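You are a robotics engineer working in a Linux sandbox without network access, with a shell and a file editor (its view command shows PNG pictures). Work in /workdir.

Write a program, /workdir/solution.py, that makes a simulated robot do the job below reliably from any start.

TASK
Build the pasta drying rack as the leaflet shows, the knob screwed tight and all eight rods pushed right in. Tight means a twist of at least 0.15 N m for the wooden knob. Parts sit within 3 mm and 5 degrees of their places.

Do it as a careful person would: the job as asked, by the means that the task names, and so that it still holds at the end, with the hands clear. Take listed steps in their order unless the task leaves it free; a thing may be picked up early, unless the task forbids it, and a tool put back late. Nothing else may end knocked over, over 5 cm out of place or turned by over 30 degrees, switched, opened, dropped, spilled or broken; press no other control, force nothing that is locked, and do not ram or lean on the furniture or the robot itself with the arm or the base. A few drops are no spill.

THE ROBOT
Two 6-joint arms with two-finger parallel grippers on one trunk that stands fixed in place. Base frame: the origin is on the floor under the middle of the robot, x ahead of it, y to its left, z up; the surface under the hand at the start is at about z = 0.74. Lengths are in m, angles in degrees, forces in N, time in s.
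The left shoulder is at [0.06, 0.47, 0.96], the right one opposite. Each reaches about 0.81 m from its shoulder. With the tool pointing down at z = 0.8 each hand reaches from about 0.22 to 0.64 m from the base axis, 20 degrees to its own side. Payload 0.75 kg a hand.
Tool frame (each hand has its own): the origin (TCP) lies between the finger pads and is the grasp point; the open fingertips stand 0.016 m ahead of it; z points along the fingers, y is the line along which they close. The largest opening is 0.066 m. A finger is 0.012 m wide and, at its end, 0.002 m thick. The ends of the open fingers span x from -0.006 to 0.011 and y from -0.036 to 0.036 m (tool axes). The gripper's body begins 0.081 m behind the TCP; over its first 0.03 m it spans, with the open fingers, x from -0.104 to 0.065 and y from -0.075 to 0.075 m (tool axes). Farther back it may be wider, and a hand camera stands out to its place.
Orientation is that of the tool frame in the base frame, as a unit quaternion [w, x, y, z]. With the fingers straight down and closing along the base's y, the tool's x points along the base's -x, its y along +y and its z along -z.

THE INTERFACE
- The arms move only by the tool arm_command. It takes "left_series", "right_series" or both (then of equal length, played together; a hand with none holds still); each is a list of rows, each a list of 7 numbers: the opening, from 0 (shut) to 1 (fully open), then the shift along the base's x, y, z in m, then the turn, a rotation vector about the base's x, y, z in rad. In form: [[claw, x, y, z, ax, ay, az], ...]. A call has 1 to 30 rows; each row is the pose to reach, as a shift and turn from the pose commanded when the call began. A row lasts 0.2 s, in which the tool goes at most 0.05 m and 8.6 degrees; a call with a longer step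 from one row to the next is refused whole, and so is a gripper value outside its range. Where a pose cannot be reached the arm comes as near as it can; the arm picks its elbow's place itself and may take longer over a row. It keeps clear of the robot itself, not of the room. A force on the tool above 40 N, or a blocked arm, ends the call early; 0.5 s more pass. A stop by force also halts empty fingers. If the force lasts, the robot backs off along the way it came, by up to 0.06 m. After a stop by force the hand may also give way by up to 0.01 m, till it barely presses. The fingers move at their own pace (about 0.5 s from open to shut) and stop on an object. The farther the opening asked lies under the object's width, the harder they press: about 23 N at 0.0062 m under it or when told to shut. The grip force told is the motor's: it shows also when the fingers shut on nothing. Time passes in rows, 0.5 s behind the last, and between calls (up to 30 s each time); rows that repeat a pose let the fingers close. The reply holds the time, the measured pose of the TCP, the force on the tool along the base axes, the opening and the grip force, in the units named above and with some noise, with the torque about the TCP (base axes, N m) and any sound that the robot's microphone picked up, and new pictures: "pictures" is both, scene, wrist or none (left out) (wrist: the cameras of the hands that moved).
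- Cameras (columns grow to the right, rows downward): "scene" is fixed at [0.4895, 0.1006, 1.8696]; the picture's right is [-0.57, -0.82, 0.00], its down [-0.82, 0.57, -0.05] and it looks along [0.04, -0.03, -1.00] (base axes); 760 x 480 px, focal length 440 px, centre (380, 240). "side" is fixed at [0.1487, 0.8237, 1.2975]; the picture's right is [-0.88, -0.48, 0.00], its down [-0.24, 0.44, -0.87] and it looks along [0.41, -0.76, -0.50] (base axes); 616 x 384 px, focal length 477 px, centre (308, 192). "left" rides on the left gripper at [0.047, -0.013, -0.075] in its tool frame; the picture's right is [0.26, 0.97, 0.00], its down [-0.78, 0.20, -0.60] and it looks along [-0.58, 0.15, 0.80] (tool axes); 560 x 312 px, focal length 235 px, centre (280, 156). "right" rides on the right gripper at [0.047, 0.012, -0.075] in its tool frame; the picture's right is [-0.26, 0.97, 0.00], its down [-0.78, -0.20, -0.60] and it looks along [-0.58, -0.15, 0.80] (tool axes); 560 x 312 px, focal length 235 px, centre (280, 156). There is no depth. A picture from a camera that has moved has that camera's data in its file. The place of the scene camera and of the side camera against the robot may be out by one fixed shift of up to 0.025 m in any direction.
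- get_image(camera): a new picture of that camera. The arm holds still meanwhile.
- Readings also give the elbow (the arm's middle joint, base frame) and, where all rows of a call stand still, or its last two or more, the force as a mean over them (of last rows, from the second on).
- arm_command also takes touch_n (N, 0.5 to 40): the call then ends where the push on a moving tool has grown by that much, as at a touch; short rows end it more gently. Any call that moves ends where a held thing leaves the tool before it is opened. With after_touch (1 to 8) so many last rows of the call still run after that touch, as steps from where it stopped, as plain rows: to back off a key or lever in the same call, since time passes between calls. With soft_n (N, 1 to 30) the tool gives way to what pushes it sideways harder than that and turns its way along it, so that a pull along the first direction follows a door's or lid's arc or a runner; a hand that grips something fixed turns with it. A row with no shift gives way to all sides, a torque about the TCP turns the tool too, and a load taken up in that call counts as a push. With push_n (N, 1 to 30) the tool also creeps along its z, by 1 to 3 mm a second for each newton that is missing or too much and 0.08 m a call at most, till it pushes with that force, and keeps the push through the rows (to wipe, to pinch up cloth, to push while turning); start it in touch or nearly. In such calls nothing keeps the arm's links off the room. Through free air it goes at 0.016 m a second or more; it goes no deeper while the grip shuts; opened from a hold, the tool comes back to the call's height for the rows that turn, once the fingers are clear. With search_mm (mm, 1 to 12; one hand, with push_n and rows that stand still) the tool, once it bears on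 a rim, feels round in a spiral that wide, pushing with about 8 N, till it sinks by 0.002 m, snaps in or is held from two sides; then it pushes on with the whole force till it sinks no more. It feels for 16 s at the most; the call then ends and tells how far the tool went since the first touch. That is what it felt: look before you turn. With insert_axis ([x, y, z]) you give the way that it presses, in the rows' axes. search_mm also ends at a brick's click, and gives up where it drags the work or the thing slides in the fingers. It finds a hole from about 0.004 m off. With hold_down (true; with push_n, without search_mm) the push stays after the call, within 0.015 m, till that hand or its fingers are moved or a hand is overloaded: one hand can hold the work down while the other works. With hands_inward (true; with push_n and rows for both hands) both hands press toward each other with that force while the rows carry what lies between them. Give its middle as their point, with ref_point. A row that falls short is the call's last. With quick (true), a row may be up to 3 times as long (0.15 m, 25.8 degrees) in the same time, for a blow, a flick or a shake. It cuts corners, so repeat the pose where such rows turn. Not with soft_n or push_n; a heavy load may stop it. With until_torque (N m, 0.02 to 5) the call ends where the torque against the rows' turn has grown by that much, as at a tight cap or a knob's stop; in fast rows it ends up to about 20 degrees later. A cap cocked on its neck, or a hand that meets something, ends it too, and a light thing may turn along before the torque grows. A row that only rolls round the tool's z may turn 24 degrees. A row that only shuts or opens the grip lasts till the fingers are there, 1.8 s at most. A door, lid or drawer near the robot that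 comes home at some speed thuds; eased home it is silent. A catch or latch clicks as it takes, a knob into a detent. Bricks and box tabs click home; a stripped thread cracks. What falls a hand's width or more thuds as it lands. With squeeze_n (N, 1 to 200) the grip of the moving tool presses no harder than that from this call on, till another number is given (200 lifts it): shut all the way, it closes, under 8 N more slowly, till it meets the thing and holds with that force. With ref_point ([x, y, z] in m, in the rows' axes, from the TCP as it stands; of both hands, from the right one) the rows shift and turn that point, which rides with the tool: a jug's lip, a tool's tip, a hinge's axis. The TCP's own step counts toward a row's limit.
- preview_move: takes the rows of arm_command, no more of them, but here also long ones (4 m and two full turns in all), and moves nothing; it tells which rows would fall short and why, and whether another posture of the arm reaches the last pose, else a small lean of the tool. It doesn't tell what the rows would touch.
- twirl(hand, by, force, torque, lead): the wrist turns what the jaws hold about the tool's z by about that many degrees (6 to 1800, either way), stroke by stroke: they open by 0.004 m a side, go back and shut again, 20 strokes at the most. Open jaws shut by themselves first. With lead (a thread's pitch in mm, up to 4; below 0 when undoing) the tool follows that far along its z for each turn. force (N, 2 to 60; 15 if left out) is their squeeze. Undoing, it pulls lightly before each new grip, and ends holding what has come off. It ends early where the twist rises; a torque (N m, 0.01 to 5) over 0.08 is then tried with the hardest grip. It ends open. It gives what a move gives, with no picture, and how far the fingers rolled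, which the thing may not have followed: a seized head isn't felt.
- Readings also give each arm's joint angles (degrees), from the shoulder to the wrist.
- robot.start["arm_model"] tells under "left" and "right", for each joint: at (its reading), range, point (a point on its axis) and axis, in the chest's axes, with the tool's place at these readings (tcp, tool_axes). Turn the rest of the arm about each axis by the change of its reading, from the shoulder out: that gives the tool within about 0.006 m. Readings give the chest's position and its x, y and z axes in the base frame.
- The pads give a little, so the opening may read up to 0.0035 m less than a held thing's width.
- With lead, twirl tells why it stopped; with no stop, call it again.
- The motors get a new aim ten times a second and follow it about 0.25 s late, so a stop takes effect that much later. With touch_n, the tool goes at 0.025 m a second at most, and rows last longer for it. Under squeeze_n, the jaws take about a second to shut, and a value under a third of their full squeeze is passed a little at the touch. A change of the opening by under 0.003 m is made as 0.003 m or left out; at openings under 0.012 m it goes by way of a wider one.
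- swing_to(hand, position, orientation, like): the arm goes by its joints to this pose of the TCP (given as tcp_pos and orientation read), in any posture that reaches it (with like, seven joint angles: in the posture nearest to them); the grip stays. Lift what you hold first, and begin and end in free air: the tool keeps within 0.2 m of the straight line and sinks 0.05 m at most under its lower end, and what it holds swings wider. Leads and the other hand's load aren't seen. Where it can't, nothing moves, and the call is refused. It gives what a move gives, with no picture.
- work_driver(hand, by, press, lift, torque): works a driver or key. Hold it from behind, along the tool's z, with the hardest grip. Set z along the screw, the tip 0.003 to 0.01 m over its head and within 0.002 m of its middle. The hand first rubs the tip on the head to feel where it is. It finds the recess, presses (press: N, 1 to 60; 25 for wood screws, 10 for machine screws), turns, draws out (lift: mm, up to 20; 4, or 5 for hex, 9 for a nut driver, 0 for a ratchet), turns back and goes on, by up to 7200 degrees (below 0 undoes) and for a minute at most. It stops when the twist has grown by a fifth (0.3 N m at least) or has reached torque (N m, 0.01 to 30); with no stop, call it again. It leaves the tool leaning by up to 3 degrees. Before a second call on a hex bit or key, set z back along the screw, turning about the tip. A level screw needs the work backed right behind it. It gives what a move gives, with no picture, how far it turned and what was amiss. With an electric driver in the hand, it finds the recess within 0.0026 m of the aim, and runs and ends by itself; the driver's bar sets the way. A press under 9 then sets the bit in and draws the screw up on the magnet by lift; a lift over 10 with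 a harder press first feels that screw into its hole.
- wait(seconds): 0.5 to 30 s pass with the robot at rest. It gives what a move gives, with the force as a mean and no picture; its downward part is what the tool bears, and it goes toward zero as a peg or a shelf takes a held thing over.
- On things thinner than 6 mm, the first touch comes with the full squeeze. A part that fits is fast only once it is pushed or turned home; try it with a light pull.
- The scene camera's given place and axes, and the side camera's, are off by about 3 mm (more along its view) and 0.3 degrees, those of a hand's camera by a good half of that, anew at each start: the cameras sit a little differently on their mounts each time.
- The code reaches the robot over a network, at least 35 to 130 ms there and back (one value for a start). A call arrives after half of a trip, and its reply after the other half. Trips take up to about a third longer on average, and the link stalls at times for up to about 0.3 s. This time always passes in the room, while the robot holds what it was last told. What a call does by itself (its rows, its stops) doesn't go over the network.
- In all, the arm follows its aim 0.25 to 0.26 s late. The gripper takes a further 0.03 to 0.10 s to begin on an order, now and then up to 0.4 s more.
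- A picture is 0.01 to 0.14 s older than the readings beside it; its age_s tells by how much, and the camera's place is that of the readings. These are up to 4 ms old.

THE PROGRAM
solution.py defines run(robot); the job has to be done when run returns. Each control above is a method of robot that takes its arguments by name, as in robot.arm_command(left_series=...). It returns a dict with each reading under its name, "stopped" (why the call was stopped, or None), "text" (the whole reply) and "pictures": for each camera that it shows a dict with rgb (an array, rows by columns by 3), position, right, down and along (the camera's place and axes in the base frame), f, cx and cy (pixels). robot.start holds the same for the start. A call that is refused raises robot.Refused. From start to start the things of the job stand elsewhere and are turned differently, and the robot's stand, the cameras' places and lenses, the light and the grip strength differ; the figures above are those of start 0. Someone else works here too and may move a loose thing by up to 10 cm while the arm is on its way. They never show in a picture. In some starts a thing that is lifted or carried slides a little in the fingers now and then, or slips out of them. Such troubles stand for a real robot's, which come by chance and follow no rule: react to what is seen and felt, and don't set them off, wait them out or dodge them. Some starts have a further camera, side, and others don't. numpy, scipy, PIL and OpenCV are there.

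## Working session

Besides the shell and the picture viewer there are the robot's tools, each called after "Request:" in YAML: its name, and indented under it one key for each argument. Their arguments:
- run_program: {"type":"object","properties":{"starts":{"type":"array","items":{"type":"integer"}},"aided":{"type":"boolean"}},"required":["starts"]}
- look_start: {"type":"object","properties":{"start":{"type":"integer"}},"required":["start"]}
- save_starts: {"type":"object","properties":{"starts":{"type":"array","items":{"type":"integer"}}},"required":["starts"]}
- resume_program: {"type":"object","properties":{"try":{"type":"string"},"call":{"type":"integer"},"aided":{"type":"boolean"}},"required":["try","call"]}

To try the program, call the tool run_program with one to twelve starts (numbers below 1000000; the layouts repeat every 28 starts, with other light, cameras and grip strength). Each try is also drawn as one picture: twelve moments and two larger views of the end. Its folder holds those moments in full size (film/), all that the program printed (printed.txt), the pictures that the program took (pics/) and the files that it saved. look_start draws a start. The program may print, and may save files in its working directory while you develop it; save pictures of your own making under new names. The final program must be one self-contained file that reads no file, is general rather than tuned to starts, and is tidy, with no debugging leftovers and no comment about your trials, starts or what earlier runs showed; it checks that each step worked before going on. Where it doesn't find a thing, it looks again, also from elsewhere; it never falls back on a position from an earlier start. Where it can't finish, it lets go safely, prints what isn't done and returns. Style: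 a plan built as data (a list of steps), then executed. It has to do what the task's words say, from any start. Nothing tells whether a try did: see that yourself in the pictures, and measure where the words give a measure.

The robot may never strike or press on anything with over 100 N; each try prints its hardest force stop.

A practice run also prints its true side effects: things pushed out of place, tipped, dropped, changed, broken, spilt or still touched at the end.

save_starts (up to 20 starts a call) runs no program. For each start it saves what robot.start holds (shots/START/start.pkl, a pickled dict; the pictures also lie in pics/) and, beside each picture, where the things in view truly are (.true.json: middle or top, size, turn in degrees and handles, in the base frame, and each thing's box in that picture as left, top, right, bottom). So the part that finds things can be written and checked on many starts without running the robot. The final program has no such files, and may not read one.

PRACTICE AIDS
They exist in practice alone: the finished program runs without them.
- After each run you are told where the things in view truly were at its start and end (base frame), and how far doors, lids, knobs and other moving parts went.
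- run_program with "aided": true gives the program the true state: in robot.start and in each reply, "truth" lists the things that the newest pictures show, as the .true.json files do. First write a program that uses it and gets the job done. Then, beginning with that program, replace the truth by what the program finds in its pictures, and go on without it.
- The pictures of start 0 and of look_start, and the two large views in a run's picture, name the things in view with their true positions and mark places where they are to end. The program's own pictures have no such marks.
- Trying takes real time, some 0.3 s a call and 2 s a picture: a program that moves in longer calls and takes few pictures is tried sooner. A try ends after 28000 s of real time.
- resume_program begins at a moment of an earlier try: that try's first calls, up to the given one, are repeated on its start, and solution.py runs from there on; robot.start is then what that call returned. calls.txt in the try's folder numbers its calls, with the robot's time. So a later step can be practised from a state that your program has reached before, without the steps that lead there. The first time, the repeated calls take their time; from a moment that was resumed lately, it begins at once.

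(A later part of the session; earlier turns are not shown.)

```bash
cd /workdir; cat dev/src/35_space.py dev/src/40_world.py
```

```text
# ---------------------------------------------------------------- keeping clear of things

def span(x, y, z):
    """A box from its limits in mm."""
    limits = np.array([sorted(x), sorted(y), sorted(z)]) / 1000
    return Pose(limits.mean(1)), (limits[:, 1] - limits[:, 0]) / 2


HAND_BODY = [span((-27, 27), (-76, 76), (-108, -78)), span((-33, 33), (-35, 35), (-215, -108)),
             span((-108, -52), (-24, 24), (-150, -96)), span((-52, -27), (-15, 15), (-150, -112)),
             span((27, 66), (-25, 25), (-104, -72))]
FINGER = [((-25, 25), (5, 29), (-78, -30)), ((-18, 17), (1, 22), (-30, -8)), ((-12, 12), (0, 14), (-8, 8)),
          ((-8, 8), (0, 8), (8, 15)), ((-6, 6), (0, 4), (15, 20))]
WRIST_BAND = 12 * DEG


def finger_boxes(opening):
    return [span(x, side * (np.array(y) + opening * 500), z) for side in (1, -1) for x, y, z in FINGER]


def limb(a, b, half):
    z = unit(b - a)
    y = unit([-z[1], z[0] + 1e-9, 0])
    return Pose((a + b) / 2, np.array([skew(y) @ z, y, z]).T), np.array([half, half, norm(b - a) / 2 + 0.02])


def placed(pose, boxes):
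    return [(pose @ at, half) for at, half in boxes]


def arm_boxes(arm, q, opening):
    """Boxes round the upper arm, the forearm, the hand's body and its fingers."""
    tool, points, _ = arm.chain.frames(q)
    points = points + arm.shift
    return [limb(points[1], points[2], 0.05), limb(points[2], points[3], 0.038)] + \
        placed(tool.shifted(arm.shift), HAND_BODY + finger_boxes(opening))


def stacked(boxes):
    return np.array([at.p for at, _ in boxes]), np.array([at.R for at, _ in boxes]), np.array([half for _, half in boxes])


def gaps_between(mine, theirs, most=0.08):
    """For each box of one stack, a lower bound on its distance from another stack; below 0 they overlap."""
    (p, R, a), (o, S, b) = mine, theirs
    beyond = np.maximum(np.abs(np.einsum("mij,nmi->nmj", S, p[:, None] - o)) - b, 0)
    i, j = np.nonzero(np.linalg.norm(beyond, axis=2) - np.linalg.norm(a, axis=1)[:, None] < most)
    A, B = R[i].transpose(0, 2, 1), S[j].transpose(0, 2, 1)
    crossed = A[:, :, None, [1, 2, 0]] * B[:, None, :, [2, 0, 1]] - A[:, :, None, [2, 0, 1]] * B[:, None, :, [1, 2, 0]]
    axes = np.concatenate([A, B, unit(crossed.reshape(-1, 9, 3) + 1e-9)], 1)
    apart = np.abs(axes @ (o[j] - p[i])[..., None]) - np.abs(axes @ R[i]) @ a[i][..., None] - np.abs(axes @ S[j]) @ b[j][..., None]
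    gaps = np.full(len(p), most)
    np.minimum.at(gaps, i, apart.max(1)[:, 0])
    return gaps


class Space:
    """The room that one arm has, with its fingers at an opening and perhaps a load."""

    SWEEP = np.array([0.65, 0.65, 0.5, 0.25, 0.3, 0.15])

    def __init__(self, arm, opening, obstacles, load=()):
        self.arm = arm
        self.kit = stacked([(at, half + 0.006) for at, half in HAND_BODY] + finger_boxes(opening) + list(load))
        self.obstacles = stacked(obstacles)
        self.low = np.maximum(arm.chain.low + 7 * DEG, np.array([-100, -70, 18, -180, -98, -180]) * DEG) + arm.zero
        self.high = np.minimum(arm.chain.high - 1.5 * DEG, np.array([100, 90, 155, 168, 114, 168]) * DEG) + arm.zero

    def gaps(self, q):
        tool, points, _ = self.arm.chain.frames(q)
        points = points + self.arm.shift
        limbs = stacked([limb(points[1], points[2], 0.056), limb(points[2], points[3], 0.044)])
        kit = tool(self.kit[0]) + self.arm.shift, tool.R @ self.kit[1], self.kit[2]
        return gaps_between([np.concatenate(pair) for pair in zip(limbs, kit)], self.obstacles)

    def gap(self, q):
        return self.gaps(q).min()

    def awkward(self, q):
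        """How near the joints are to a straight wrist, a straight elbow or their limits."""
        shortfalls = np.r_[(30 * DEG - abs(q[4])) / (10 * DEG), (58 * DEG - q[2]) / (14 * DEG),
                           1 - np.minimum(q - self.low, self.high - q) / (15 * DEG)]
        return float((np.maximum(shortfalls, 0) ** 2).sum())

    def rate(self, poses, least=0.0015, limit=np.inf):
        """The cost of passing through the poses in the best posture, and the joint angles at each; or None."""
        best = None
        for first in self.arm.postures(poses[0]):
            chain = [first]
            for pose in poses[1:]:
                chain += [q for q in self.arm.postures(pose) if q[4] * first[4] > 0 and np.abs(q - chain[-1]).max() < 1.3]
            if len(chain) < len(poses) or not all(self.allows(q) and abs(q[4]) > WRIST_BAND for q in chain):
                continue
            cost = max(map(self.awkward, chain))
            if cost < limit:
                gaps = np.min([self.gaps(q) for q in chain], 0)
                cost += (max(0, 0.02 - gaps[:2 + len(HAND_BODY)].min()) / 0.01) ** 2
                if gaps.min() > least and cost < limit:
                    best, limit = (cost, chain), cost
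        return best

    def allows(self, q):
        return bool(np.all(q > self.low) and np.all(q < self.high))

    def length(self, a, b):
        return np.linalg.norm((b - a) * self.SWEEP, axis=-1)

    def advance(self, a, b, margin):
        """The share of the way from a to b that keeps the margin."""
        length, share, good = max(self.length(a, b), 1e-6), 0.0, 0.0
        while True:
            spare = self.gap(a + (b - a) * share) - margin(a + (b - a) * share)
            if spare < 0 or share == 1:
                return good if spare < 0 else 1.0
            good, share = share, min(1.0, share + max(0.7 * spare, 0.008) / length)

    def route(self, start, goal, clearance=0.025):
        """Joint angles to pass, in straight joint moves, by two random trees that grow together."""
        ends = [(q, self.gap(q) - 0.002) for q in (start, goal)]

        def margin(q):
            return min(clearance, *(gap + 0.15 * self.length(q, end) for end, gap in ends))

        def cleared(a, b):
            return self.advance(a, b, margin) == 1

        if cleared(start, goal):
            return [start, goal]
        random = np.random.default_rng(1)
        trees = [[[start]], [[goal]]]
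        for count in range(900):
            grown, other = trees[count % 2], trees[1 - count % 2]
            middle = start + (goal - start) * random.random()
            aim = middle + random.normal(size=6) * random.uniform(0.02, 0.1 + count / 1500) / self.SWEEP
            aim, tips = np.clip(aim - (0, 0.15, 0, 0, 0, 0), self.low, self.high), []
            for tree in (grown, other):
                branch = tree[int(np.argmin(self.length(np.array([way[-1] for way in tree]), aim)))]
                share = self.advance(branch[-1], aim, margin)
                if share == 0:
                    break
                aim = branch[-1] + (aim - branch[-1]) * share
                tree.append(branch + [aim])
                tips.append(tree[-1])
            if len(tips) == 2 and share == 1:
                path = tips[0] + tips[1][-2::-1]
                return self.shortened(path if count % 2 == 0 else path[::-1], cleared, random)
        raise Trouble(f"the {self.arm.name} arm finds no free way")

    def shortened(self, path, cleared, random):
        for _ in range(40):
            if len(path) > 2:
                i, j = sorted(random.choice(len(path) - 1, 2, replace=False))
                a, b = (path[k] + (path[k + 1] - path[k]) * np.clip(random.uniform(-0.5, 1.5), 0, 1) for k in (i, j))
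                if cleared(a, b):
                    path = path[:i + 1] + [a, b] + path[j + 1:]
                    path = path[:1] + [q for before, q in zip(path, path[1:]) if self.length(before, q) > 1e-9]
        kept = path[:1]
        for q, after in zip(path[1:], path[2:]):
            if not cleared(kept[-1], after):
                kept.append(q)
        return kept + path[-1:]

    def travel(self, goal):
        """Moves the arm to the joint angles; where the wrist is nearly straight it has to go by its joints."""
        arm, path, run = self.arm, self.route(self.arm.aim, goal), []
        for a, b in zip(path, path[1:]):
            count = int(max(self.length(a, b) / 0.04, np.abs(b - a).max() / (7 * DEG))) + 1
            run += [a + (b - a) * (i + 1) / count for i in range(count)]
        stretches = [(straight, list(part)) for straight, part in
                     itertools.groupby(zip([arm.aim] + run, run), lambda step: min(abs(q[4]) for q in step) < WRIST_BAND)]
        for straight, steps in stretches:
            stretch = [q for _, q in steps]
            stops = [arm.swing(q) for q in stretch[::-5][::-1]] if straight else [arm.follow(stretch)]
            if any(stops) or np.abs(arm.q - arm.aim).max() > 12 * DEG:
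                arm.rest()
                raise Trouble(f"the {arm.name} arm was held up on its way")


# ---------------------------------------------------------------- what the robot knows of the room

TABLE = 0.74
FURNITURE = [span((100, 1400), (-1200, 1200), (300, 1000 * TABLE)), span((-300, 190), (-700, 700), (300, 850))]
VIEW_JITTER = spread(0.6, 0.6, 0.13, 0.13)
GRIP_DEPTH = 0.008
PLAY = {"post": spread(0.2, 0.4, 0.5, 0.7), "pale hub": spread(0.25, 0.4, 0.5, 1.2), "dark hub": spread(0.25, 0.5, 0.5, 1.2),
        "spacer": spread(0.25, 0.4, 0.5, 1.2), "knob": spread(0.3, 3, 0.7, 0), "rod": spread(0.2, 2, 1.2, 0)}


def camera_pose(picture):
    U, _, V = np.linalg.svd(np.array([picture["right"], picture["down"], picture["along"]], float).T)
    return Pose(picture["position"], U @ V)


class Thing:
    """A thing on the table, or carried by a hand or another thing, from which its place then counts."""

    def __init__(self, name, place):
        self.name, self.place, self.carrier, self.seat = name, place, None, None
        self.kind = name.rstrip("0123456789 ")
        self.shape = SHAPES[self.kind]

    @property
    def pose(self):
        return self.place if self.carrier is None else self.carrier.pose @ self.place

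    @property
    def arm(self):
        return self.carrier if isinstance(self.carrier, Arm) else None

    def pose_in(self, view):
        return view.tools[self.arm.name] @ self.place if self.arm else self.pose

    def hand_over(self, carrier, seat=None):
        pose = self.pose
        self.carrier, self.seat = carrier, seat
        self.place = pose if carrier is None else carrier.pose.inv() @ pose

    def freedom(self, wide):
        """The unknown of its place, and how that moves it; 'wide' widens the ways in which it can slide."""
        if self.arm:
            swivel = 2.0 * wide if self.kind == "knob" else 0.7
            unknown = Unknown(np.r_[np.array([1.5 * wide, 0.5, 1.5 * wide]) / 1000, np.array([swivel, 1.5 * wide, swivel]) * DEG])
            return unknown, carried(self.place.shifted(-GRIP_DEPTH * UP))
        if self.carrier is None:
            unknown = Unknown(spread(2 * wide, 0.8, 0.3 if self.kind != "post" else 0.7, min(1.0 * wide, 15)))
            return unknown, carried(Pose(R=self.place.R))
        unknown = Unknown(PLAY[self.kind])
        pivot = Pose((0, 0, ROD_LENGTH / 2 * np.sign(self.place.p @ self.place.R[:, 2]) if self.kind == "rod" else 0))
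        unknown.expected = np.linalg.solve(carried(pivot), self.place.step_to(self.seat))
        return unknown, carried(pivot)


class Shot:
    """A picture with the joint readings of its moment."""

    def __init__(self, world, name, picture):
        self.name, self.picture = name, picture
        self.joints = {hand: arm.read_q() for hand, arm in world.arms.items()}
        self.openings = {hand: arm.opening for hand, arm in world.arms.items()}
        if name in HANDS:
            chain, q = world.arms[name].chain, self.joints[name]
            tool, read = camera_pose(picture) @ world.told_mounts[name].inv(), chain.pose(q)
            J = chain.jacobian(q, read.p)
            miss = np.r_[tool.p - read.p, rotvec(tool.R @ read.R.T)]
            self.joints[name] = q + J.T @ np.linalg.solve(J @ J.T + 1e-4 * np.eye(6), miss)


class World:
    """Where the cameras and the things are."""

    def __init__(self, link):
        self.link = link
        self.arms = {hand: Arm(link, hand) for hand in HANDS}
        pictures = link.reading["pictures"]
        self.told_mounts = {hand: arm.read_pose().inv() @ camera_pose(pictures[hand]) for hand, arm in self.arms.items()}
        self.mounts = dict(self.told_mounts)
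        self.overhead = camera_pose(pictures["scene"])
        self.things = {}

    def other(self, arm):
        return next(other for other in self.arms.values() if other is not arm)

    def held(self, arm):
        return [thing for thing in self.things.values() if thing.arm is arm]

    def shoot(self, name):
        return Shot(self, name, self.link.call("get_image", camera=name)["pictures"][name])

    def view(self, shot):
        """The shot as the present calibration explains it."""
        joints = {hand: shot.joints[hand] + arm.zero for hand, arm in self.arms.items()}
        tools = {hand: arm.chain.pose(joints[hand]).shifted(arm.shift) for hand, arm in self.arms.items()}
        view = View(shot.picture, tools[shot.name] @ self.mounts[shot.name] if shot.name in HANDS else self.overhead)
        view.name, view.tools, view.joints = shot.name, tools, joints
        for hand, arm in self.arms.items():
            if hand == shot.name:
                view.mask_fingers(tools[hand], shot.openings[hand])
            else:
                view.solids += arm_boxes(arm, joints[hand], shot.openings[hand])
        return view

    def look(self, name):
        return self.view(self.shoot(name))

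    def sighting(self, view, camera, guesses):
        """What a fit needs to find the guessed things in the view; all others only hide them."""
        view = copy.copy(view)
        view.solids = view.solids + [box for thing in self.things.values() if thing not in guesses
                                     for box in placed(thing.pose_in(view), thing.shape.solids)]
        return view, camera, [(thing.name, thing.shape, guess) for thing, guess in guesses.items()]

    def locate(self, views, things, wide=1.0):
        """Fits the things to the views, as the first view's arm has it; the fit's 'places' are the result."""
        things = list(things)
        for thing in things:
            if isinstance(thing.carrier, Thing) and thing.carrier not in things:
                things.append(thing.carrier)
        guesses = {thing: Guess(thing.place, terms=[thing.freedom(wide)]) for thing in things}
        for thing, guess in guesses.items():
            guess.parent = guesses.get(thing.carrier)
        cameras = {name: Unknown(spread(1.5, 1.5, 0.25, 0.25)) for name in {view.name for view in views} - {views[0].name}}
        sightings = []
        for view in views:
            here = {thing: Guess(thing.place, None, Guess(view.tools[thing.arm.name]), guess.terms) if thing.arm else guess
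                    for thing, guess in guesses.items()}
            terms = [(cameras[view.name], np.eye(6))] if view.name in cameras else []
            sightings.append(self.sighting(view, Guess(view.camera, terms=terms), here))
        fit = Fit(sightings).search()
        fit.places = {thing: guess.relative() for thing, guess in guesses.items()}
        note("locate", [v.name for v in views], wide, {t.name: (round(fit.match.get(t.name, 0), 2), round(fit.seen.get(t.name, 0)), (g.terms[0][0].value / spread(1, 1, 1, 1)).round(1).tolist()) for t, g in guesses.items()})
        keep_fit(fit, "locate")
        return fit

    def see(self, views, wanted, others=(), wides=(1.0, 4.0)):
        """Updates the things' places from the views; tells whether the wanted ones were found."""
        for wide in wides:
            fit = self.locate(views, [*wanted, *others], wide)
            if all(fit.match.get(thing.name, 0) > 0.5 and fit.seen[thing.name] > 10 for thing in wanted):
                for thing, place in fit.places.items():
                    thing.place = place
                return True
        return False

    def obstacles(self, arm, ignore=(), other_at=None):
        """Boxes round all that the arm has to keep clear of."""
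        other = self.other(arm)
        boxes = FURNITURE + [box for thing in self.things.values() if not thing.arm and thing not in ignore
                             for box in placed(thing.pose, thing.shape.bulk)]
        for q in [other.aim] if other_at is None else other_at:
            boxes += [(at, half + 0.006) for at, half in arm_boxes(other, q, other.opening)]
            boxes += [box for thing in self.held(other) for box in placed(other.tool(q) @ thing.place, thing.shape.bulk)]
        return boxes

    def space(self, arm, ignore=(), opening=None, other_at=None):
        load = [box for thing in self.held(arm) if thing not in ignore for box in placed(thing.place, thing.shape.bulk)]
        return Space(arm, arm.opening if opening is None else opening, self.obstacles(arm, ignore, other_at), load)

    def travel(self, arm, q):
        arm.force = np.zeros(3)
        self.space(arm).travel(q)

    def park(self, arm):
        """Draws the arm back to its own side, out of the overhead camera's way."""
        pose = Pose((0.27, arm.chain.shoulder[1] * 1.1, 1.08), tool_axes(-arm.chain.sense * 15 * DEG, 30 * DEG))
        self.travel(arm, arm.solve(pose, np.zeros(6)))
```

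```bash
cd /workdir; cat dev/src/50_calibrate.py dev/src/60_hands.py dev/common.py
```

```text
# ---------------------------------------------------------------- finding the arms' and cameras' errors

ZERO_SPREAD = np.array([1.2, 0.6, 0.6, 3.0, 1.8, 3.0]) * DEG
ARM_SPREAD = np.r_[ZERO_SPREAD, np.full(3, 0.003)]
OVERHEAD_SPREAD = spread(13, 13, 0.35, 0.35)


def lying(thing, across, spin):
    """Spread of a thing that lies on the table, in its own axes."""
    if thing.kind == "rod":
        return np.r_[np.array([across, 0.1, across]) / 1000, 0.03 * DEG, spin * DEG, 0]
    return spread(across, 0.05, 0.02, spin)


def by_arm_errors(arm, view):
    """How the hand camera's pose changes with the joints' zeros and the arm's place."""
    camera = view.camera
    J = np.c_[arm.chain.jacobian(view.joints[arm.name], camera.p - arm.shift), np.eye(6, 3)]
    return np.kron(np.eye(2), camera.R.T) @ J


class Calibration:
    """Looks at the things with all cameras and finds what makes the pictures agree."""

    SIGHTS = [("foot", 0, 10, 0, 0.24), ("rest", 0, 15, 0, 0.2), ("foot", 25, 35, -30, 0.17),
              ("foot", -30, 30, 70, 0.2), ("foot", -35, 45, 150, 0.22), ("rest", -20, 5, -80, 0.17)]

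    def __init__(self, world):
        self.world, self.shots = world, []
        self.marks = [thing for thing in world.things.values() if len(thing.shape.edges) and thing.kind != "leaflet"]
        self.doubt = np.diag(np.r_[ARM_SPREAD, ARM_SPREAD, 0.013, 0.013] ** 2)

    def find_mount(self, hand, shots):
        """The hand camera's place, from the fingers in its pictures."""
        mount = Guess(self.world.told_mounts[hand], spread(1.6, 3.0, 0.17, 0.17))
        sightings = [(View(shot.picture, mount.base), mount, [("fingers", finger_shape(shot.openings[hand]), Guess(Pose()))])
                     for shot in shots]
        if Fit(sightings).search().match.get("fingers", 0) > 0.4:
            self.world.mounts[hand] = mount.pose()

    def posture(self, arm, sight):
        """Joint angles from which the hand's camera has about this sight."""
        kind, azimuth, tilt, roll, distance = sight
        things = [thing for thing in self.world.things.values() if thing.kind == kind]
        point = min((thing.pose.p for thing in things), key=lambda p: norm(p - arm.chain.shoulder))
        space, side = self.world.space(arm), arm.chain.sense
        for farther, steeper in itertools.product((0, 0.04, 0.08), (0, 12, 24)):
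            R = tool_axes(heading(point - arm.chain.shoulder) + side * azimuth * DEG, (tilt + steeper) * DEG, side * roll * DEG)
            for q in arm.postures(Pose(point - R @ (-0.04, 0, distance + farther), R)):
                if space.allows(q) and q[4] > 20 * DEG and space.gap(q) > 0.05:
                    return q
        return None

    def locate_camera(self, shot):
        """Searches for the things in one picture and learns from it; tells whether they were there."""
        world, arm = self.world, self.world.arms[shot.name]
        view = world.view(shot)
        H = np.zeros((6, 20))
        first = 9 * HANDS.index(arm.name)
        H[:, first:first + 9] = by_arm_errors(arm, view)
        H[:3, 18:] = -view.camera.R.T[:, :2]
        noise = np.diag(spread(2.5, 4, 0.5, 0.4) ** 2)
        step, root = Unknown(np.ones(6)), np.linalg.cholesky(H @ self.doubt @ H.T + noise)
        camera = Guess(view.camera, terms=[(step, root)])
        Fit([world.sighting(view, camera, {thing: Guess(thing.pose) for thing in self.marks})]).search(6)
        fit = Fit([world.sighting(view, camera, {thing: Guess(thing.pose, lying(thing, 1.5, 1)) for thing in self.marks})]).refine()
        note("cal view", shot.name, round(fit.score), step.value, {str(k): round(v, 2) for k, v in fit.match.items()})
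        keep_fit(fit, "cal")
        if fit.score < 40:
            return False
        gain = self.doubt @ H.T @ np.linalg.inv(H @ self.doubt @ H.T + noise + root @ step.doubt @ root.T)
        change = gain @ root @ step.value
        self.doubt -= gain @ H @ self.doubt
        for i, each in enumerate(world.arms.values()):
            each.correct(change[9 * i:9 * i + 9])
        world.overhead = world.overhead.shifted((*change[18:], 0))
        for thing in world.things.values():
            thing.place = thing.place.shifted((*change[18:], 0))
        return True

    def adjust(self):
        """Fits the arms' errors, the overhead camera and the things to all pictures at once."""
        world = self.world
        errors = {hand: Unknown(ARM_SPREAD) for hand in HANDS}
        for hand, arm in world.arms.items():
            errors[hand].expected = -np.r_[arm.zero, arm.shift]
        overhead = Guess(world.overhead, OVERHEAD_SPREAD)
        overhead.own.expected = world.overhead.step_to(camera_pose(self.shots[0].picture))
        guesses = {thing: Guess(thing.pose, lying(thing, 4, 3)) for thing in self.marks}
        sightings = []
        for view in map(world.view, self.shots):
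            camera = overhead if view.name == "scene" else Guess(
                view.camera, VIEW_JITTER, terms=[(errors[view.name], by_arm_errors(world.arms[view.name], view))])
            sightings.append(world.sighting(view, camera, guesses))
        fit = Fit(sightings).refine((5, 4, 3, 2, 2))
        for hand, arm in world.arms.items():
            arm.correct(errors[hand].value)
        world.overhead = overhead.pose()
        for thing, guess in guesses.items():
            thing.place = guess.pose()
        note("adjust", {str(k): round(v, 2) for k, v in fit.match.items()})
        return fit

    def run(self, overview):
        world = self.world
        self.shots = [overview]
        for arm in world.arms.values():
            shots = [world.shoot(arm.name)]
            self.find_mount(arm.name, shots)
            for sight in self.SIGHTS:
                q = self.posture(arm, sight)
                if q is not None:
                    world.travel(arm, q)
                    shots.append(world.shoot(arm.name))
                    if self.locate_camera(shots[-1]):
                        self.shots.append(shots[-1])
            self.find_mount(arm.name, shots)
            world.park(arm)
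            if sum(shot.name == arm.name for shot in self.shots) < 3:
                raise Trouble(f"the {arm.name} camera does not find the parts")
        self.adjust()
        return self.adjust()


# ---------------------------------------------------------------- taking things and putting them together

WIDTHS = {"post": 2 * POST_HALF, "pale hub": 2 * HUB_HALF, "dark hub": 2 * HUB_HALF, "spacer": 2 * SPACER_HALF,
          "knob": 0.032, "rod": 2 * ROD_RADIUS}
GRIP_POINTS = {"post": (0.08, 0.115, 0.148), "pale hub": (HUB_HEIGHT / 2,), "dark hub": (HUB_HEIGHT / 2,),
               "spacer": (SPACER_HEIGHT / 2,), "knob": (0.021,), "rod": (-0.03, 0.0, 0.03)}
STAND_OFF = 0.055


def open_for(thing):
    return min(FULL_OPENING, WIDTHS[thing.kind] + (0.02 if thing.kind == "rod" else 0.035))


def backed(tool, distance):
    return tool.shifted(-distance * tool.R[:, 2])


def grasps(thing):
    """Poses of the tool, in the thing's axes, that close the fingers level on it."""
    pose, axis = thing.pose, thing.pose.R[:, 2]
    if thing.kind not in ("rod", "knob"):
        across = [side * pose.R[:, i] for side in (1, -1) for i in (0, 1) if abs(pose.R[2, i]) < 0.3]
    elif abs(axis[2]) > 0.9:
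        across = [rz(angle * DEG)[:, 0] for angle in range(0, 360, 30)]
    else:
        across = [side * unit(np.cross(UP, axis)) for side in (1, -1)]
    for y, height, tilt in itertools.product(across, GRIP_POINTS[thing.kind], np.arange(-90, 91, 10) * DEG):
        z = unit(np.cross(y, UP)) * np.sin(tilt) - UP * np.cos(tilt)
        z = unit(z - y * (y @ z))
        tool = backed(Pose(pose((0, 0, height)), np.c_[np.cross(y, z), y, z]), GRIP_DEPTH)
        floor = TABLE + (0.0075 if thing.kind == "rod" else 0.0035)
        lowest = tool([(x, 0, 0.02) for x in (-0.006, 0.006)] + [(x, 0, 0.008) for x in (-0.012, 0.012)])[:, 2].min()
        yield pose.inv() @ tool.shifted(max(0, floor - lowest) * UP)


class Joint:
    """Where a thing goes: its possible seats on a carrier, the way it goes in, and how far."""

    def __init__(self, carrier, seats, inward, depth, mouth, tilt=None, before=0.025):
        self.carrier, self.seats, self.depth, self.tilt, self.before = carrier, seats, depth, tilt, before
        self.way, self.mouth = np.array(inward, float), np.array(mouth, float)

    @property
    def inward(self):
        return self.carrier.pose.R @ self.way

    def tool(self, seat, grasp, short=0.0):
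        """The tool's pose when the thing is that far short of its seat."""
        return (self.carrier.pose @ seat @ grasp).shifted(-short * self.inward)

    def tools(self, seat, grasp):
        home = self.tool(seat, grasp)
        return [self.tool(seat, grasp, self.depth + self.before), home, backed(home, 0.015 + self.before)]

    def dislike(self, tool):
        """How far the tool is from the tilt at which its camera sees the joint best."""
        if self.tilt is None:
            return 0.0
        wanted, tolerance = self.tilt
        return ((np.arctan2(-tool.R[2, 0], -tool.R[2, 2]) - wanted) / tolerance) ** 2


class Hands:
    """Picking, placing and joining, each under the cameras' eyes."""

    def __init__(self, world):
        self.world = world

    def best_seat(self, space, joint, grasp, limit=np.inf, least=0.0015):
        best = None
        for seat in joint.seats:
            tools = joint.tools(seat, grasp)
            dislike = joint.dislike(tools[1])
            rated = dislike < limit and space.rate(tools, least, limit - dislike)
            if rated:
                limit = rated[0] + dislike
                best = limit, seat, rated[1]
        return best

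    def plan(self, thing, joint, arms):
        """The cheapest (cost, arm, grasp) that suits both the pick and the joint; or None."""
        best, limit = None, 25.0
        for arm in arms:
            space = self.world.space(arm, [thing], open_for(thing), other_at=[])
            picks = [(space.rate(self.pick_tools(thing, grasp)), grasp) for grasp in grasps(thing)]
            for cost, grasp in sorted([(rated[0], grasp) for rated, grasp in picks if rated], key=lambda pick: pick[0]):
                seated = cost < limit and self.best_seat(space, joint, grasp, limit - cost)
                if seated:
                    limit = cost + seated[0]
                    best = limit, arm, grasp
        return best

    def pick_tools(self, thing, grasp):
        tool = thing.pose @ grasp
        return [backed(tool, STAND_OFF), tool, tool.shifted(0.05 * UP)]

    def pick(self, arm, thing, grasp):
        world = self.world
        arm.set_opening(open_for(thing))
        rated = world.space(arm, [thing]).rate(self.pick_tools(thing, grasp))
        if not rated:
            raise Trouble(f"the {thing.name} is out of reach")
        world.travel(arm, rated[1][0])
        beside = [other for other in world.things.values() if other.kind == thing.kind == "rod" and other is not thing
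                  and other.carrier is None and norm(other.pose.p - thing.pose.p) < 0.15]
        for back, within in ((STAND_OFF, None), (0.028, 0.0015), (0, 0.001)):
            if within:
                arm.settle(backed(thing.pose @ grasp, back), within)
            if not world.see([world.look(arm.name)], [thing], beside, (1.5, 4) if back else (0.7,)) and back:
                raise Trouble(f"the {thing.name} is not where it was")
        if abs(arm.pose.local((thing.pose @ grasp).p)[1]) > 0.0012:
            arm.settle(thing.pose @ grasp)
        state(arm, "before closing")
        arm.set_opening(0)
        state(arm, "closed")
        if abs(arm.opening - WIDTHS[thing.kind] + 0.001) > 0.004:
            raise Trouble(f"the fingers did not close on the {thing.name}")
        thing.hand_over(arm)
        thing.place = thing.place.shifted(-thing.place(thing.place.local((0, 0, GRIP_DEPTH)) * UP)[1] * EY)
        arm.glide(arm.target.shifted(0.05 * UP), 0.006)
        state(arm, "lifted")

    def vantage(self, watcher, point, things, ahead, other_at=None):
        """Joint angles from which the watcher's camera sees the things round the point, best from the 'ahead' side."""
        world = self.world
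        space = world.space(watcher, opening=FULL_OPENING, other_at=other_at)
        screens = [box for q in other_at or [world.other(watcher).aim]
                   for box in arm_boxes(world.other(watcher), q, world.other(watcher).opening)]
        mount, choices = world.mounts[watcher.name], []
        for azimuth, tilt, roll, distance in itertools.product(range(-90, 91, 18), (0, 15, 30, 45, 60), (0, 50, -50), (0.06, 0.1, 0.15)):
            R = tool_axes(heading(point - watcher.chain.shoulder) + azimuth * DEG, tilt * DEG, roll * DEG)
            tool = Pose(point - R @ (0.01 - 0.45 * distance, 0, distance), R)
            choices.append((ahead(unit(tool(mount.p) - point)) + (distance / 0.12) ** 2 + (roll / 100) ** 2, tool))
        best, limit = None, 30.0
        for cost, tool in sorted(choices, key=lambda choice: choice[0]):
            rated = cost < limit and space.rate([tool], 0.02, limit - cost)
            if rated:
                eye = tool(mount.p)
                solids = screens + [box for thing in world.things.values() if not thing.arm
                                    for box in placed(thing.pose, thing.shape.solids)]
                for shape, pose in things:
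                    points = pose(shape.outline(pose.local(eye), 0.02)[0])
                    points = points[np.linalg.norm(points - point, axis=1) < 0.06]
                    cost += 6 * (hidden(eye, points, solids).mean() if len(points) else 1)
                if cost + rated[0] < limit:
                    best, limit = rated[1][0], cost + rated[0]
        return best

    def misfit(self, thing, joint, seat):
        """How far the held thing is short of its seat, how far off to the side at the mouth, and its slant."""
        wanted = joint.carrier.pose @ seat
        mouth = joint.carrier.pose(joint.mouth)
        miss = thing.pose(wanted.local(mouth + joint.depth * joint.inward)) - mouth - joint.depth * joint.inward
        short = -miss @ joint.inward
        slant = rotvec(thing.pose.R @ wanted.R.T)
        if thing.kind in ("rod", "knob"):
            slant = np.cross(slant, joint.inward)
        return short, norm(miss + short * joint.inward), norm(slant)

    def present(self, arm, thing, joint, context, side):
        """Brings the held thing to just before its joint, watched by both hands' cameras; gives its seat."""
        world, watcher = self.world, self.world.other(arm)
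        seated = self.best_seat(world.space(arm, [thing], other_at=[]), joint, thing.place.inv(), least=-0.004)
        if not seated:
            raise Trouble(f"the {thing.name} cannot be brought to its place as it is held")
        _, seat, chain = seated
        near = joint.tool(seat, thing.place.inv(), joint.depth + 0.004)
        sights = [(thing.shape, near @ thing.place), (joint.carrier.shape, joint.carrier.pose)]
        q = self.vantage(watcher, joint.carrier.pose(joint.mouth), sights, side, [arm.solve(near, chain[0]), *chain[:2]])
        world.travel(arm, chain[0])
        if q is not None:
            world.travel(watcher, q)
        for look in range(5):
            views = [world.look(arm.name)] + ([world.look(watcher.name)] if q is not None else [])
            if not world.see(views, [thing, (context or [joint.carrier])[0]], context[1:]):
                raise Trouble(f"the {thing.name} and its place are not both to be seen")
            short, aside, slant = self.misfit(thing, joint, seat)
            note("misfit", (short - joint.depth) * 1e3, aside * 1e3, slant / DEG)
            if look and aside < 0.0008 and slant < 1 * DEG:
                break
            arm.settle(joint.tool(seat, thing.place.inv(), joint.depth + (0.004 if look or aside < 0.006 else 0.012)))
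        return seat
def from_truth(W):
    T = truth_things(W.link.reading['truth']); T['leaflet'] = Pose((.72, -.05, .74))
    W.things = {n: Thing(n, P) for n, P in T.items()}
def closeup(W, arm, point, az, tilt, roll, dist, x=0.0, gap=.02):
    sp = W.space(arm)
    for far in (0, .02, .04):
        R = tool_axes(heading(point - arm.chain.shoulder) + az * DEG, tilt * DEG, roll * DEG)
        for q in arm.postures(Pose(point - R @ (x, 0, dist + far), R)):
            if sp.allows(q) and sp.gap(q) > gap:
                W.travel(arm, q); W.link.call('wait', seconds=.5); v = W.look(arm.name); note('closeup', point, az, tilt, roll, dist + far); return v
    note('no closeup', point, az, tilt, roll, dist)
def state(arm, tag=''):
    r = arm.link.reading; qc = arm.chain.nearest(arm.command, arm.read_q())
    note(tag, arm.name, 'miss', (arm.pose.p - arm.target.p) * 1e3, 'rot', rotvec(arm.pose.R @ arm.target.R.T) / DEG, 'F', r[arm.name + '_ft_force'], 'M', r[arm.name + '_moment'],
         'dq', None if qc is None else (qc - arm.read_q()) / DEG, 'open', round(arm.opening * 1e3, 1), r[arm.name + '_gripper_force'])
def find(W, view, thing, across=3, spin=3, tag='find'):
    g = Guess(thing.pose, spread(across, 1.0, .3, spin) if thing.kind != 'rod' else np.r_[np.array([across, 1, across]) / 1e3, .3 * DEG, spin * DEG, 0])
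    f = Fit([W.sighting(view, Guess(view.camera), {thing: g})]).search(); keep_fit(f, tag)
    note(tag, thing.name, round(f.match.get(thing.name, 0), 2), round(f.score), g.own.value / spread(1, 1, 1, 1)); thing.place = g.pose(); return f
def upright_seats(height, turn=0.0, flips=()):
    return [Pose((0, 0, height + lift), rz(turn + i * np.pi / 2) @ R) for i in range(4) for lift, R in [(0, np.eye(3)), *flips]]
def elevation(wanted, tol): return lambda d: ((np.arcsin(d[2]) - wanted * DEG) / (tol * DEG)) ** 2
def lower(H, arm, thing, joint, seat, shorts, forces):
    for short in shorts:
        arm.press(joint.tool(seat, thing.place.inv(), short), (0, 0, 0)); m = np.array(H.misfit(thing, joint, seat)); note('short', short * 1e3, m * (1e3, 1e3, 1 / DEG), truth_of(H.world, thing.name)); state(arm)
        if m[0] - short > .005: note('STUCK'); return False
    for f in forces:
        arm.press(arm.target, f * joint.inward); note('force', f, np.array(H.misfit(thing, joint, seat)) * (1e3, 1e3, 1 / DEG), truth_of(H.world, thing.name)); state(arm)
    return True
def release(W, arm, thing, joint, seat):
    arm.press(arm.pose, (0, 0, 0)); arm.set_opening(open_for(thing)); thing.hand_over(joint.carrier, seat); thing.place = seat
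    arm.glide(backed(arm.target, .045), .008)
def enter(H, arm, thing, joint, seat, into=.008):
    g = thing.place.inv()
    def short():
        m = np.array(H.misfit(thing, joint, seat)); note('enter', m * (1e3, 1e3, 1 / DEG) - (joint.depth * 1e3, 0, 0), truth_of(H.world, thing.name)); return m[0] - joint.depth
    for attempt in range(3):
        aim = joint.tool(seat, g, joint.depth - into); centre = joint.carrier.pose(joint.mouth); w = joint.inward
        arm.press(aim, (0, 0, 0), .002)
        for k in range(6):
            if short() < -.004: return True
            side = turn(w * k * 2.4) @ unit(np.cross(w, (.3, .2, .1))) * .001 * (k > 0); Rw = turn(w * (0, 2, -2)[k % 3] * DEG)
            arm.press(Pose(centre + Rw @ (aim.p - centre) + side, Rw @ aim.R), 3 * w, .002)
        arm.settle(joint.tool(seat, g, joint.depth + .004))
    return False
def roll(arm, to, step=8, **k):
    s = arm.chain.sense; q = arm.aim.copy(); n = int(abs(to * s * DEG - q[5]) / (step * DEG) - 1e-6) + 1; way = np.r_[np.zeros(5), np.sign(to * s * DEG - q[5])]
    path = [np.r_[q[:5], a] for a in np.linspace(q[5], to * s * DEG, n + 1)[1:]]; arm.aim = path[-1]
    return arm.send([arm.lead(p, way) for p in path], **k)
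def rod_joint(hub, i, depth=.018):
    hole = rod_hole(i)
    return Joint(hub, [hole @ Pose((0, 0, ROD_LENGTH / 2 - depth), rz(a * DEG) @ F) for a in range(0, 360, 30) for F in (np.eye(3), rx(np.pi))], -hole.R[:, 2], depth, hole.p, None, .02)
def across(way, tol=25): return lambda d: ((np.arcsin(abs(d @ way)) - 20 * DEG) / (tol * DEG)) ** 2 + 4 * (d @ way > 0)
def both(W, pushes, rows=4):
    series = {}
    for arm, force in pushes:
        arm.force = np.array(force, float); goal = arm.chain.pose(arm.lead(arm.aim, np.zeros(6))); c = arm.command
        ps = [c.towards(goal, (i + 1) / rows) for i in range(rows)] + [goal] * 2
        series[arm.name + '_series'] = np.array([[arm.grip, *(p.p - c.p), *rotvec(p.R @ c.R.T)] for p in ps]).tolist(); arm.command = goal
    return W.link.call('arm_command', **series)
```

```bash
cd /workdir; cat dev/devlog.py dev/mk.py dev/load.py dev/fits.py dev/pics.py; cat dev/e5.py dev/e8.py
```

```text
# ---- development logging (not part of the final program)
import pickle, time, traceback, os, base64, zlib
np.set_printoptions(precision=2, suppress=True, linewidth=200)
LOG = []
_TXT = []
_FITS = []
def note(*a):
    _TXT.append(f"[{len(LOG)-1}] " + " ".join(str(x) for x in a))
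def draw(fit, i=0, sc=2, crop=None):
    view, camera, bodies = fit.sightings[i]
    px, n, *_ = fit.samples(view, camera, bodies, 3)
    im = cv2.resize(view.image.clip(0, 255).astype(np.uint8)[..., ::-1], None, fx=sc, fy=sc, interpolation=cv2.INTER_CUBIC)
    if len(px):
        d, c = view.find_edges(px, n, 2)
        for p, dd, cc in zip(px, d, c):
            cv2.circle(im, tuple(np.round((p + .5) * sc - .5).astype(int)), 0 if sc < 2 else 1, (0, 255, 0) if cc > .4 and abs(dd) < .8 else (255, 0, 255), -1)
        if crop:
            m = np.clip((px.mean(0) * sc - np.array(crop) / 2), 0, np.array(im.shape[1::-1]) - crop).astype(int); im = im[m[1]:m[1] + crop[1], m[0]:m[0] + crop[0]]
    elif crop: im = im[:crop[1], :crop[0]]
    return im
def keep_fit(fit, tag):
    for i in range(len(fit.sightings)):
        im = draw(fit, i, 2); cv2.putText(im, f'{len(LOG)-1} {tag}', (5, 30), 0, 1, (0, 255, 255), 2)
        _FITS.append((len(LOG) - 1, tag, cv2.imencode('.jpg', im, [cv2.IMWRITE_JPEG_QUALITY, 80])[1].tobytes()))
class Recorder:
    def __init__(s, robot):
        s._r = robot; s.start = robot.start; s.Refused = robot.Refused
        LOG.append(('start', {}, s._slim(robot.start)))
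    def _slim(s, r):
        r = dict(r)
        r['pictures'] = {k: {**{a: b for a, b in v.items() if a != 'rgb'}, 'png': cv2.imencode('.webp', v['rgb'], [cv2.IMWRITE_WEBP_QUALITY, 97])[1].tobytes()} for k, v in r.get('pictures', {}).items()}
        return r
    def __getattr__(s, name):
        def f(**k):
            r = getattr(s._r, name)(**k); LOG.append((name, k, s._slim(r)))
            if r.get('stopped'): note('STOP', name, r['stopped'])
            return r
        return f
def _flat(o):
    if isinstance(o, Pose): return ('P', o.p.tolist(), o.R.tolist())
    if isinstance(o, np.ndarray): return ('A', o.tolist())
    if isinstance(o, Arm): return ('arm', o.name)
    if isinstance(o, Thing): return ('thing', o.name)
    if isinstance(o, dict): return ('D', [(_flat(k), _flat(v)) for k, v in o.items()])
    if isinstance(o, (list, tuple)): return ('L', [_flat(v) for v in o])
    return ('V', o.item() if isinstance(o, np.generic) else o)
def _unflat(t, W):
    k = t[0]
    return Pose(t[1], t[2]) if k == 'P' else np.array(t[1]) if k == 'A' else W.arms[t[1]] if k == 'arm' else W.things[t[1]] if k == 'thing' else \
        {_unflat(a, W): _unflat(b, W) for a, b in t[1]} if k == 'D' else [_unflat(v, W) for v in t[1]] if k == 'L' else t[1]
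STATES = {}
def checkpoint(W, tag):
    skip = ('link', 'chain', 'shape', 'arms', 'things')
    f = lambda o: {k: _flat(v) for k, v in vars(o).items() if k not in skip}
    STATES[len(LOG) - 1 + CALL0[0]] = dict(tag=tag, world=f(W), arms={h: f(a) for h, a in W.arms.items()}, things={n: f(t) for n, t in W.things.items()},
                                model={k: W.link.reading[k] for k in ('arm_model', 'chest position')})
    note('CHECKPOINT', tag, len(LOG) - 1 + CALL0[0])
CALL0 = [0]
def restore(link, S):
    CALL0[0] = S['call']; link.reading.update(S['model'])
    W = World.__new__(World); W.link = link; W.arms = {h: Arm(link, h) for h in HANDS}; W.things = {n: Thing(n, Pose()) for n in S['things']}
    for o, d in [(W, S['world'])] + [(W.arms[h], S['arms'][h]) for h in HANDS] + [(W.things[n], d) for n, d in S['things'].items()]:
        for k, v in d.items():
            if k != 'arm': setattr(o, k, _unflat(v, W))
    return W
def truth_things(T):
    out = {}; rods = []
    for t in T:
        n = t['name']; p = np.array(t['centre']); R = rz(t['yaw'] * DEG)
        if n in ('rod rest', 'post holder'): continue
        if n == 'rod': rods.append(Pose(p, R @ rx(np.pi / 2))); continue
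        n = {'marble foot': 'foot', 'square post': 'post', 'green spacer': 'spacer', 'wooden knob': 'knob'}.get(n, n)
        p[2] = .77 if n == 'post' else .74; out[n] = Pose(p, R)
    if 'post' in out: out['holder'] = out['post'].shifted(-.03 * UP)
    rods.sort(key=lambda P: -P.p[1])
    for i, P in enumerate(rods): out[f'rod {i+1}'] = P
    for i in range(len(rods) // 4):
        g = rods[4 * i:4 * i + 4]; out[f'rest {i+1}'] = Pose(np.mean([P.p for P in g], 0) * (1, 1, 0) + .74 * UP, rz(heading(g[0].R[:, 2])))
    return out
def truth_of(W, name):
    n = {'foot': 'marble foot', 'post': 'square post', 'spacer': 'green spacer', 'knob': 'wooden knob'}.get(name, name.rstrip('0123456789 '))
    c = [t for t in W.link.reading.get('truth', []) if t['name'] == n]
    t = min(c, key=lambda t: norm(t['centre'] - W.things[name].pose.p)) if c else None
    return t and (t['centre'], t['yaw'], t['tilt'], t['foot_top_z'])
def save_log():
    pickle.dump(LOG, open('log.pkl', 'wb')); open('notes.txt', 'w').write("\n".join(_TXT) + "\n")
    pickle.dump(STATES, open('states.pkl', 'wb')); pickle.dump(_FITS, open('fits.pkl', 'wb'))
def run(robot):
    t0 = time.time(); link = Link(Recorder(robot))
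    try:
        experiment(restore(link, RESUME) if RESUME else World(link))
    except Exception:
        note(traceback.format_exc()); print(traceback.format_exc()[-600:])
    finally:
        note('real', round(time.time() - t0), 'cpu', round(time.process_time()), 'sim', link.reading['time_s']); save_log()
RESUME = None
# mk.py exp [run call] -> solution.py
import sys,glob,pickle
s=''.join(open(f).read() for f in sorted(glob.glob('/workdir/dev/src/*.py')) if '90_' not in f)+open('/workdir/dev/devlog.py').read()
if len(sys.argv)>2:
    S=pickle.load(open(sorted(glob.glob(f'/workdir/runs/{sys.argv[2]}*'))[0]+'/states.pkl','rb')); c=int(sys.argv[3])
    s+='RESUME = '+repr({**S[c],'call':c})+'\n'
s+=open('/workdir/dev/common.py').read()+open(f'/workdir/dev/{sys.argv[1]}.py').read(); compile(s,'solution.py','exec'); open('/workdir/solution.py','w').write(s)
import glob,sys
for _f in sorted(glob.glob('/workdir/dev/src/*.py'))+['/workdir/dev/devlog.py']: exec(compile(open(_f).read(),_f,'exec'))
import json
def note(*a): print(*a)
def dec(p):
    if 'rgb' not in p: p['rgb']=cv2.imdecode(np.frombuffer(p['png'],np.uint8),1)
    return p
def sheet(ims,cols,out='/workdir/pics/m1.png'):
    h=max(i.shape[0] for i in ims);w=max(i.shape[1] for i in ims);S=np.zeros((h*((len(ims)+cols-1)//cols),w*cols,3),np.uint8)
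    for k,i in enumerate(ims): S[k//cols*h:k//cols*h+i.shape[0],k%cols*w:k%cols*w+i.shape[1]]=i
    cv2.imwrite(out,S)
class Lk:
    def __init__(s,st): s.reading=dict(st)
def rundir(r): return sorted(glob.glob(f'/workdir/runs/{r}*'))[0]
def getlog(r): return pickle.load(open(rundir(r)+'/log.pkl','rb'))
def world_at(r,c):
    S=pickle.load(open(rundir(r)+'/states.pkl','rb')); L=getlog(r); lk=Lk(L[0][2]); return restore(lk,{**S[c],'call':c}),L
def view_at(W,L,i,cam=None):
    for n,k,r in L[:i+1]: W.link.reading.update(r)
    cam=cam or L[i][1].get('camera') or list(L[i][2]['pictures'])[0]
    return W.view(Shot(W,cam,dec(L[i][2]['pictures'][cam])))
# fits.py run cols scale [tag | call numbers]
from load import *
F=pickle.load(open(rundir(sys.argv[1])+'/fits.pkl','rb')); sel=sys.argv[4:]; sc=float(sys.argv[3])
sheet([cv2.resize(cv2.imdecode(np.frombuffer(b,np.uint8),1),None,fx=sc,fy=sc,interpolation=cv2.INTER_AREA) for c,t,b in F if not sel or t in sel or str(c) in sel],int(sys.argv[2]))
# pics.py run cols scale call[:camera][:x0,y0,x1,y1]...
from load import *
L=getlog(sys.argv[1]); sc=float(sys.argv[3]); ims=[]
for a in sys.argv[4:]:
    a=a.split(':'); P=L[int(a[0])][2]['pictures']
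    for c,p in P.items():
        if len(a)>1 and a[1] and a[1]!=c: continue
        im=dec(p)['rgb'][...,::-1]
        if len(a)>2: x0,y0,x1,y1=map(int,a[2].split(',')); im=im[y0:y1,x0:x1]
        im=cv2.resize(im,None,fx=sc,fy=sc,interpolation=cv2.INTER_CUBIC if sc>1 else cv2.INTER_AREA); cv2.putText(im,f'{a[0]} {c}',(5,18),0,.6,(0,255,255),2); ims.append(im)
sheet(ims,int(sys.argv[2]))
def from_truth(W):
    T = truth_things(W.link.reading['truth']); T['leaflet'] = Pose((.72, -.05, .74))
    W.things = {n: Thing(n, P) for n, P in T.items()}
def experiment(W):
    from_truth(W)
    for a in W.arms.values(): W.park(a)
    shot = W.shoot('scene'); from_truth(W); T = truth_things(W.link.reading['truth'])
    C = Calibration(W); cam = Guess(W.overhead, OVERHEAD_SPREAD)
    f = Fit([W.sighting(W.view(shot), cam, {t: Guess(t.pose) for t in C.marks})]).search(); keep_fit(f, 'scene'); W.overhead = cam.pose()
    f = C.run(shot)
    for h, a in W.arms.items(): note(h, a.zero / DEG, a.shift * 1e3, (W.mounts[h].p - W.told_mounts[h].p) * 1e3)
    note('jitter', np.sqrt(np.mean([c.own.value ** 2 for v, c, b in f.sightings[1:]], 0)) / spread(1, 1, 1, 1))
    note({n: ((W.things[n].pose.p - P.p) * 1e3).round(1).tolist() for n, P in T.items()})
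    checkpoint(W, 'calibrated')
def upright_seats(height, turn=0.0, flips=()):
    return [Pose((0, 0, height + lift), rz(turn + i * np.pi / 2) @ R) for i in range(4) for lift, R in [(0, np.eye(3)), *flips]]
def elevation(wanted, tol): return lambda d: ((np.arcsin(d[2]) - wanted * DEG) / (tol * DEG)) ** 2
def lower(H, arm, thing, joint, seat, shorts, forces):
    for short in shorts:
        arm.press(joint.tool(seat, thing.place.inv(), short), (0, 0, 0)); note('short', short * 1e3, np.array(H.misfit(thing, joint, seat)) * (1e3, 1e3, 1 / DEG)); state(arm)
    for f in forces:
        arm.press(arm.target, f * joint.inward); note('force', f, np.array(H.misfit(thing, joint, seat)) * (1e3, 1e3, 1 / DEG), truth_of(H.world, thing.name)); state(arm)
def experiment(W):
    L, R = W.arms['left'], W.arms['right']; T = W.things; foot = T['foot']; H = Hands(W)
    T['leaflet'].place = Pose((.7, -.15, .74))
    for a in (L, R):
        a.force = np.zeros(3); a.trim = {1: np.zeros(6), -1: np.zeros(6)}; a.swing(a.aim)
    def steep(a, p):
        az = heading(p - a.chain.shoulder)
        for tilt in range(0, 60, 1):
            Rt = tool_axes(az, tilt * DEG); P = Pose(p - Rt[:, 2] * .02, Rt); qs = [q for q in a.postures(P) if abs(q[3]) < 1 and q[2] > 42 * DEG]
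            if qs: return P
    a = R; goal = np.array([.34, -.035, .764]); P = steep(a, foot.pose.p + FOOT_HEIGHT * UP)
    W.travel(a, a.solve(backed(P, .06).shifted(.01 * UP), np.zeros(6))); W.see([W.look(a.name)], [foot], wides=(2, 15))
    top = foot.pose.p + FOOT_HEIGHT * UP; P = steep(a, top); a.set_opening(0); d = unit(goal - top)
    a.settle(backed(P, .012)); a.press(backed(P, -.009), (0, 0, 0)); a.press(a.target, -10 * UP); state(a, 'in')
    for k in (.33, .66, 1):
        a.press(backed(steep(a, top + (goal - top) * k), -.009), -10 * UP + 13 * d, .005); state(a, 'drag'); note(truth_of(W, 'foot'))
    a.press(a.pose, (0, 0, 0)); a.glide(backed(a.pose, .07)); a.set_opening(.066); foot.place = foot.place.shifted(goal - top)
    W.see([W.look(a.name)], [foot], wides=(5, 15)); W.park(a); checkpoint(W, 'dragged')
    post = T['post']; J = Joint(foot, upright_seats(FOOT_HEIGHT), -UP, TENON_LENGTH, (0, 0, FOOT_HEIGHT))
    cost, arm, g = H.plan(post, J, [L, R]); note('plan', cost, arm.name, g.p, g.R)
    H.pick(arm, post, g); W.see([W.look(arm.name)], [post]); checkpoint(W, 'post picked')
    seat = H.present(arm, post, J, [], elevation(25, 20)); checkpoint(W, 'post presented'); note(truth_of(W, 'post'), truth_of(W, 'foot'))
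    lower(H, arm, post, J, seat, (.016, .012, .006, 0), (4, 8, 12, 18)); W.look('right'); note(truth_of(W, 'post')); checkpoint(W, 'post in')
```

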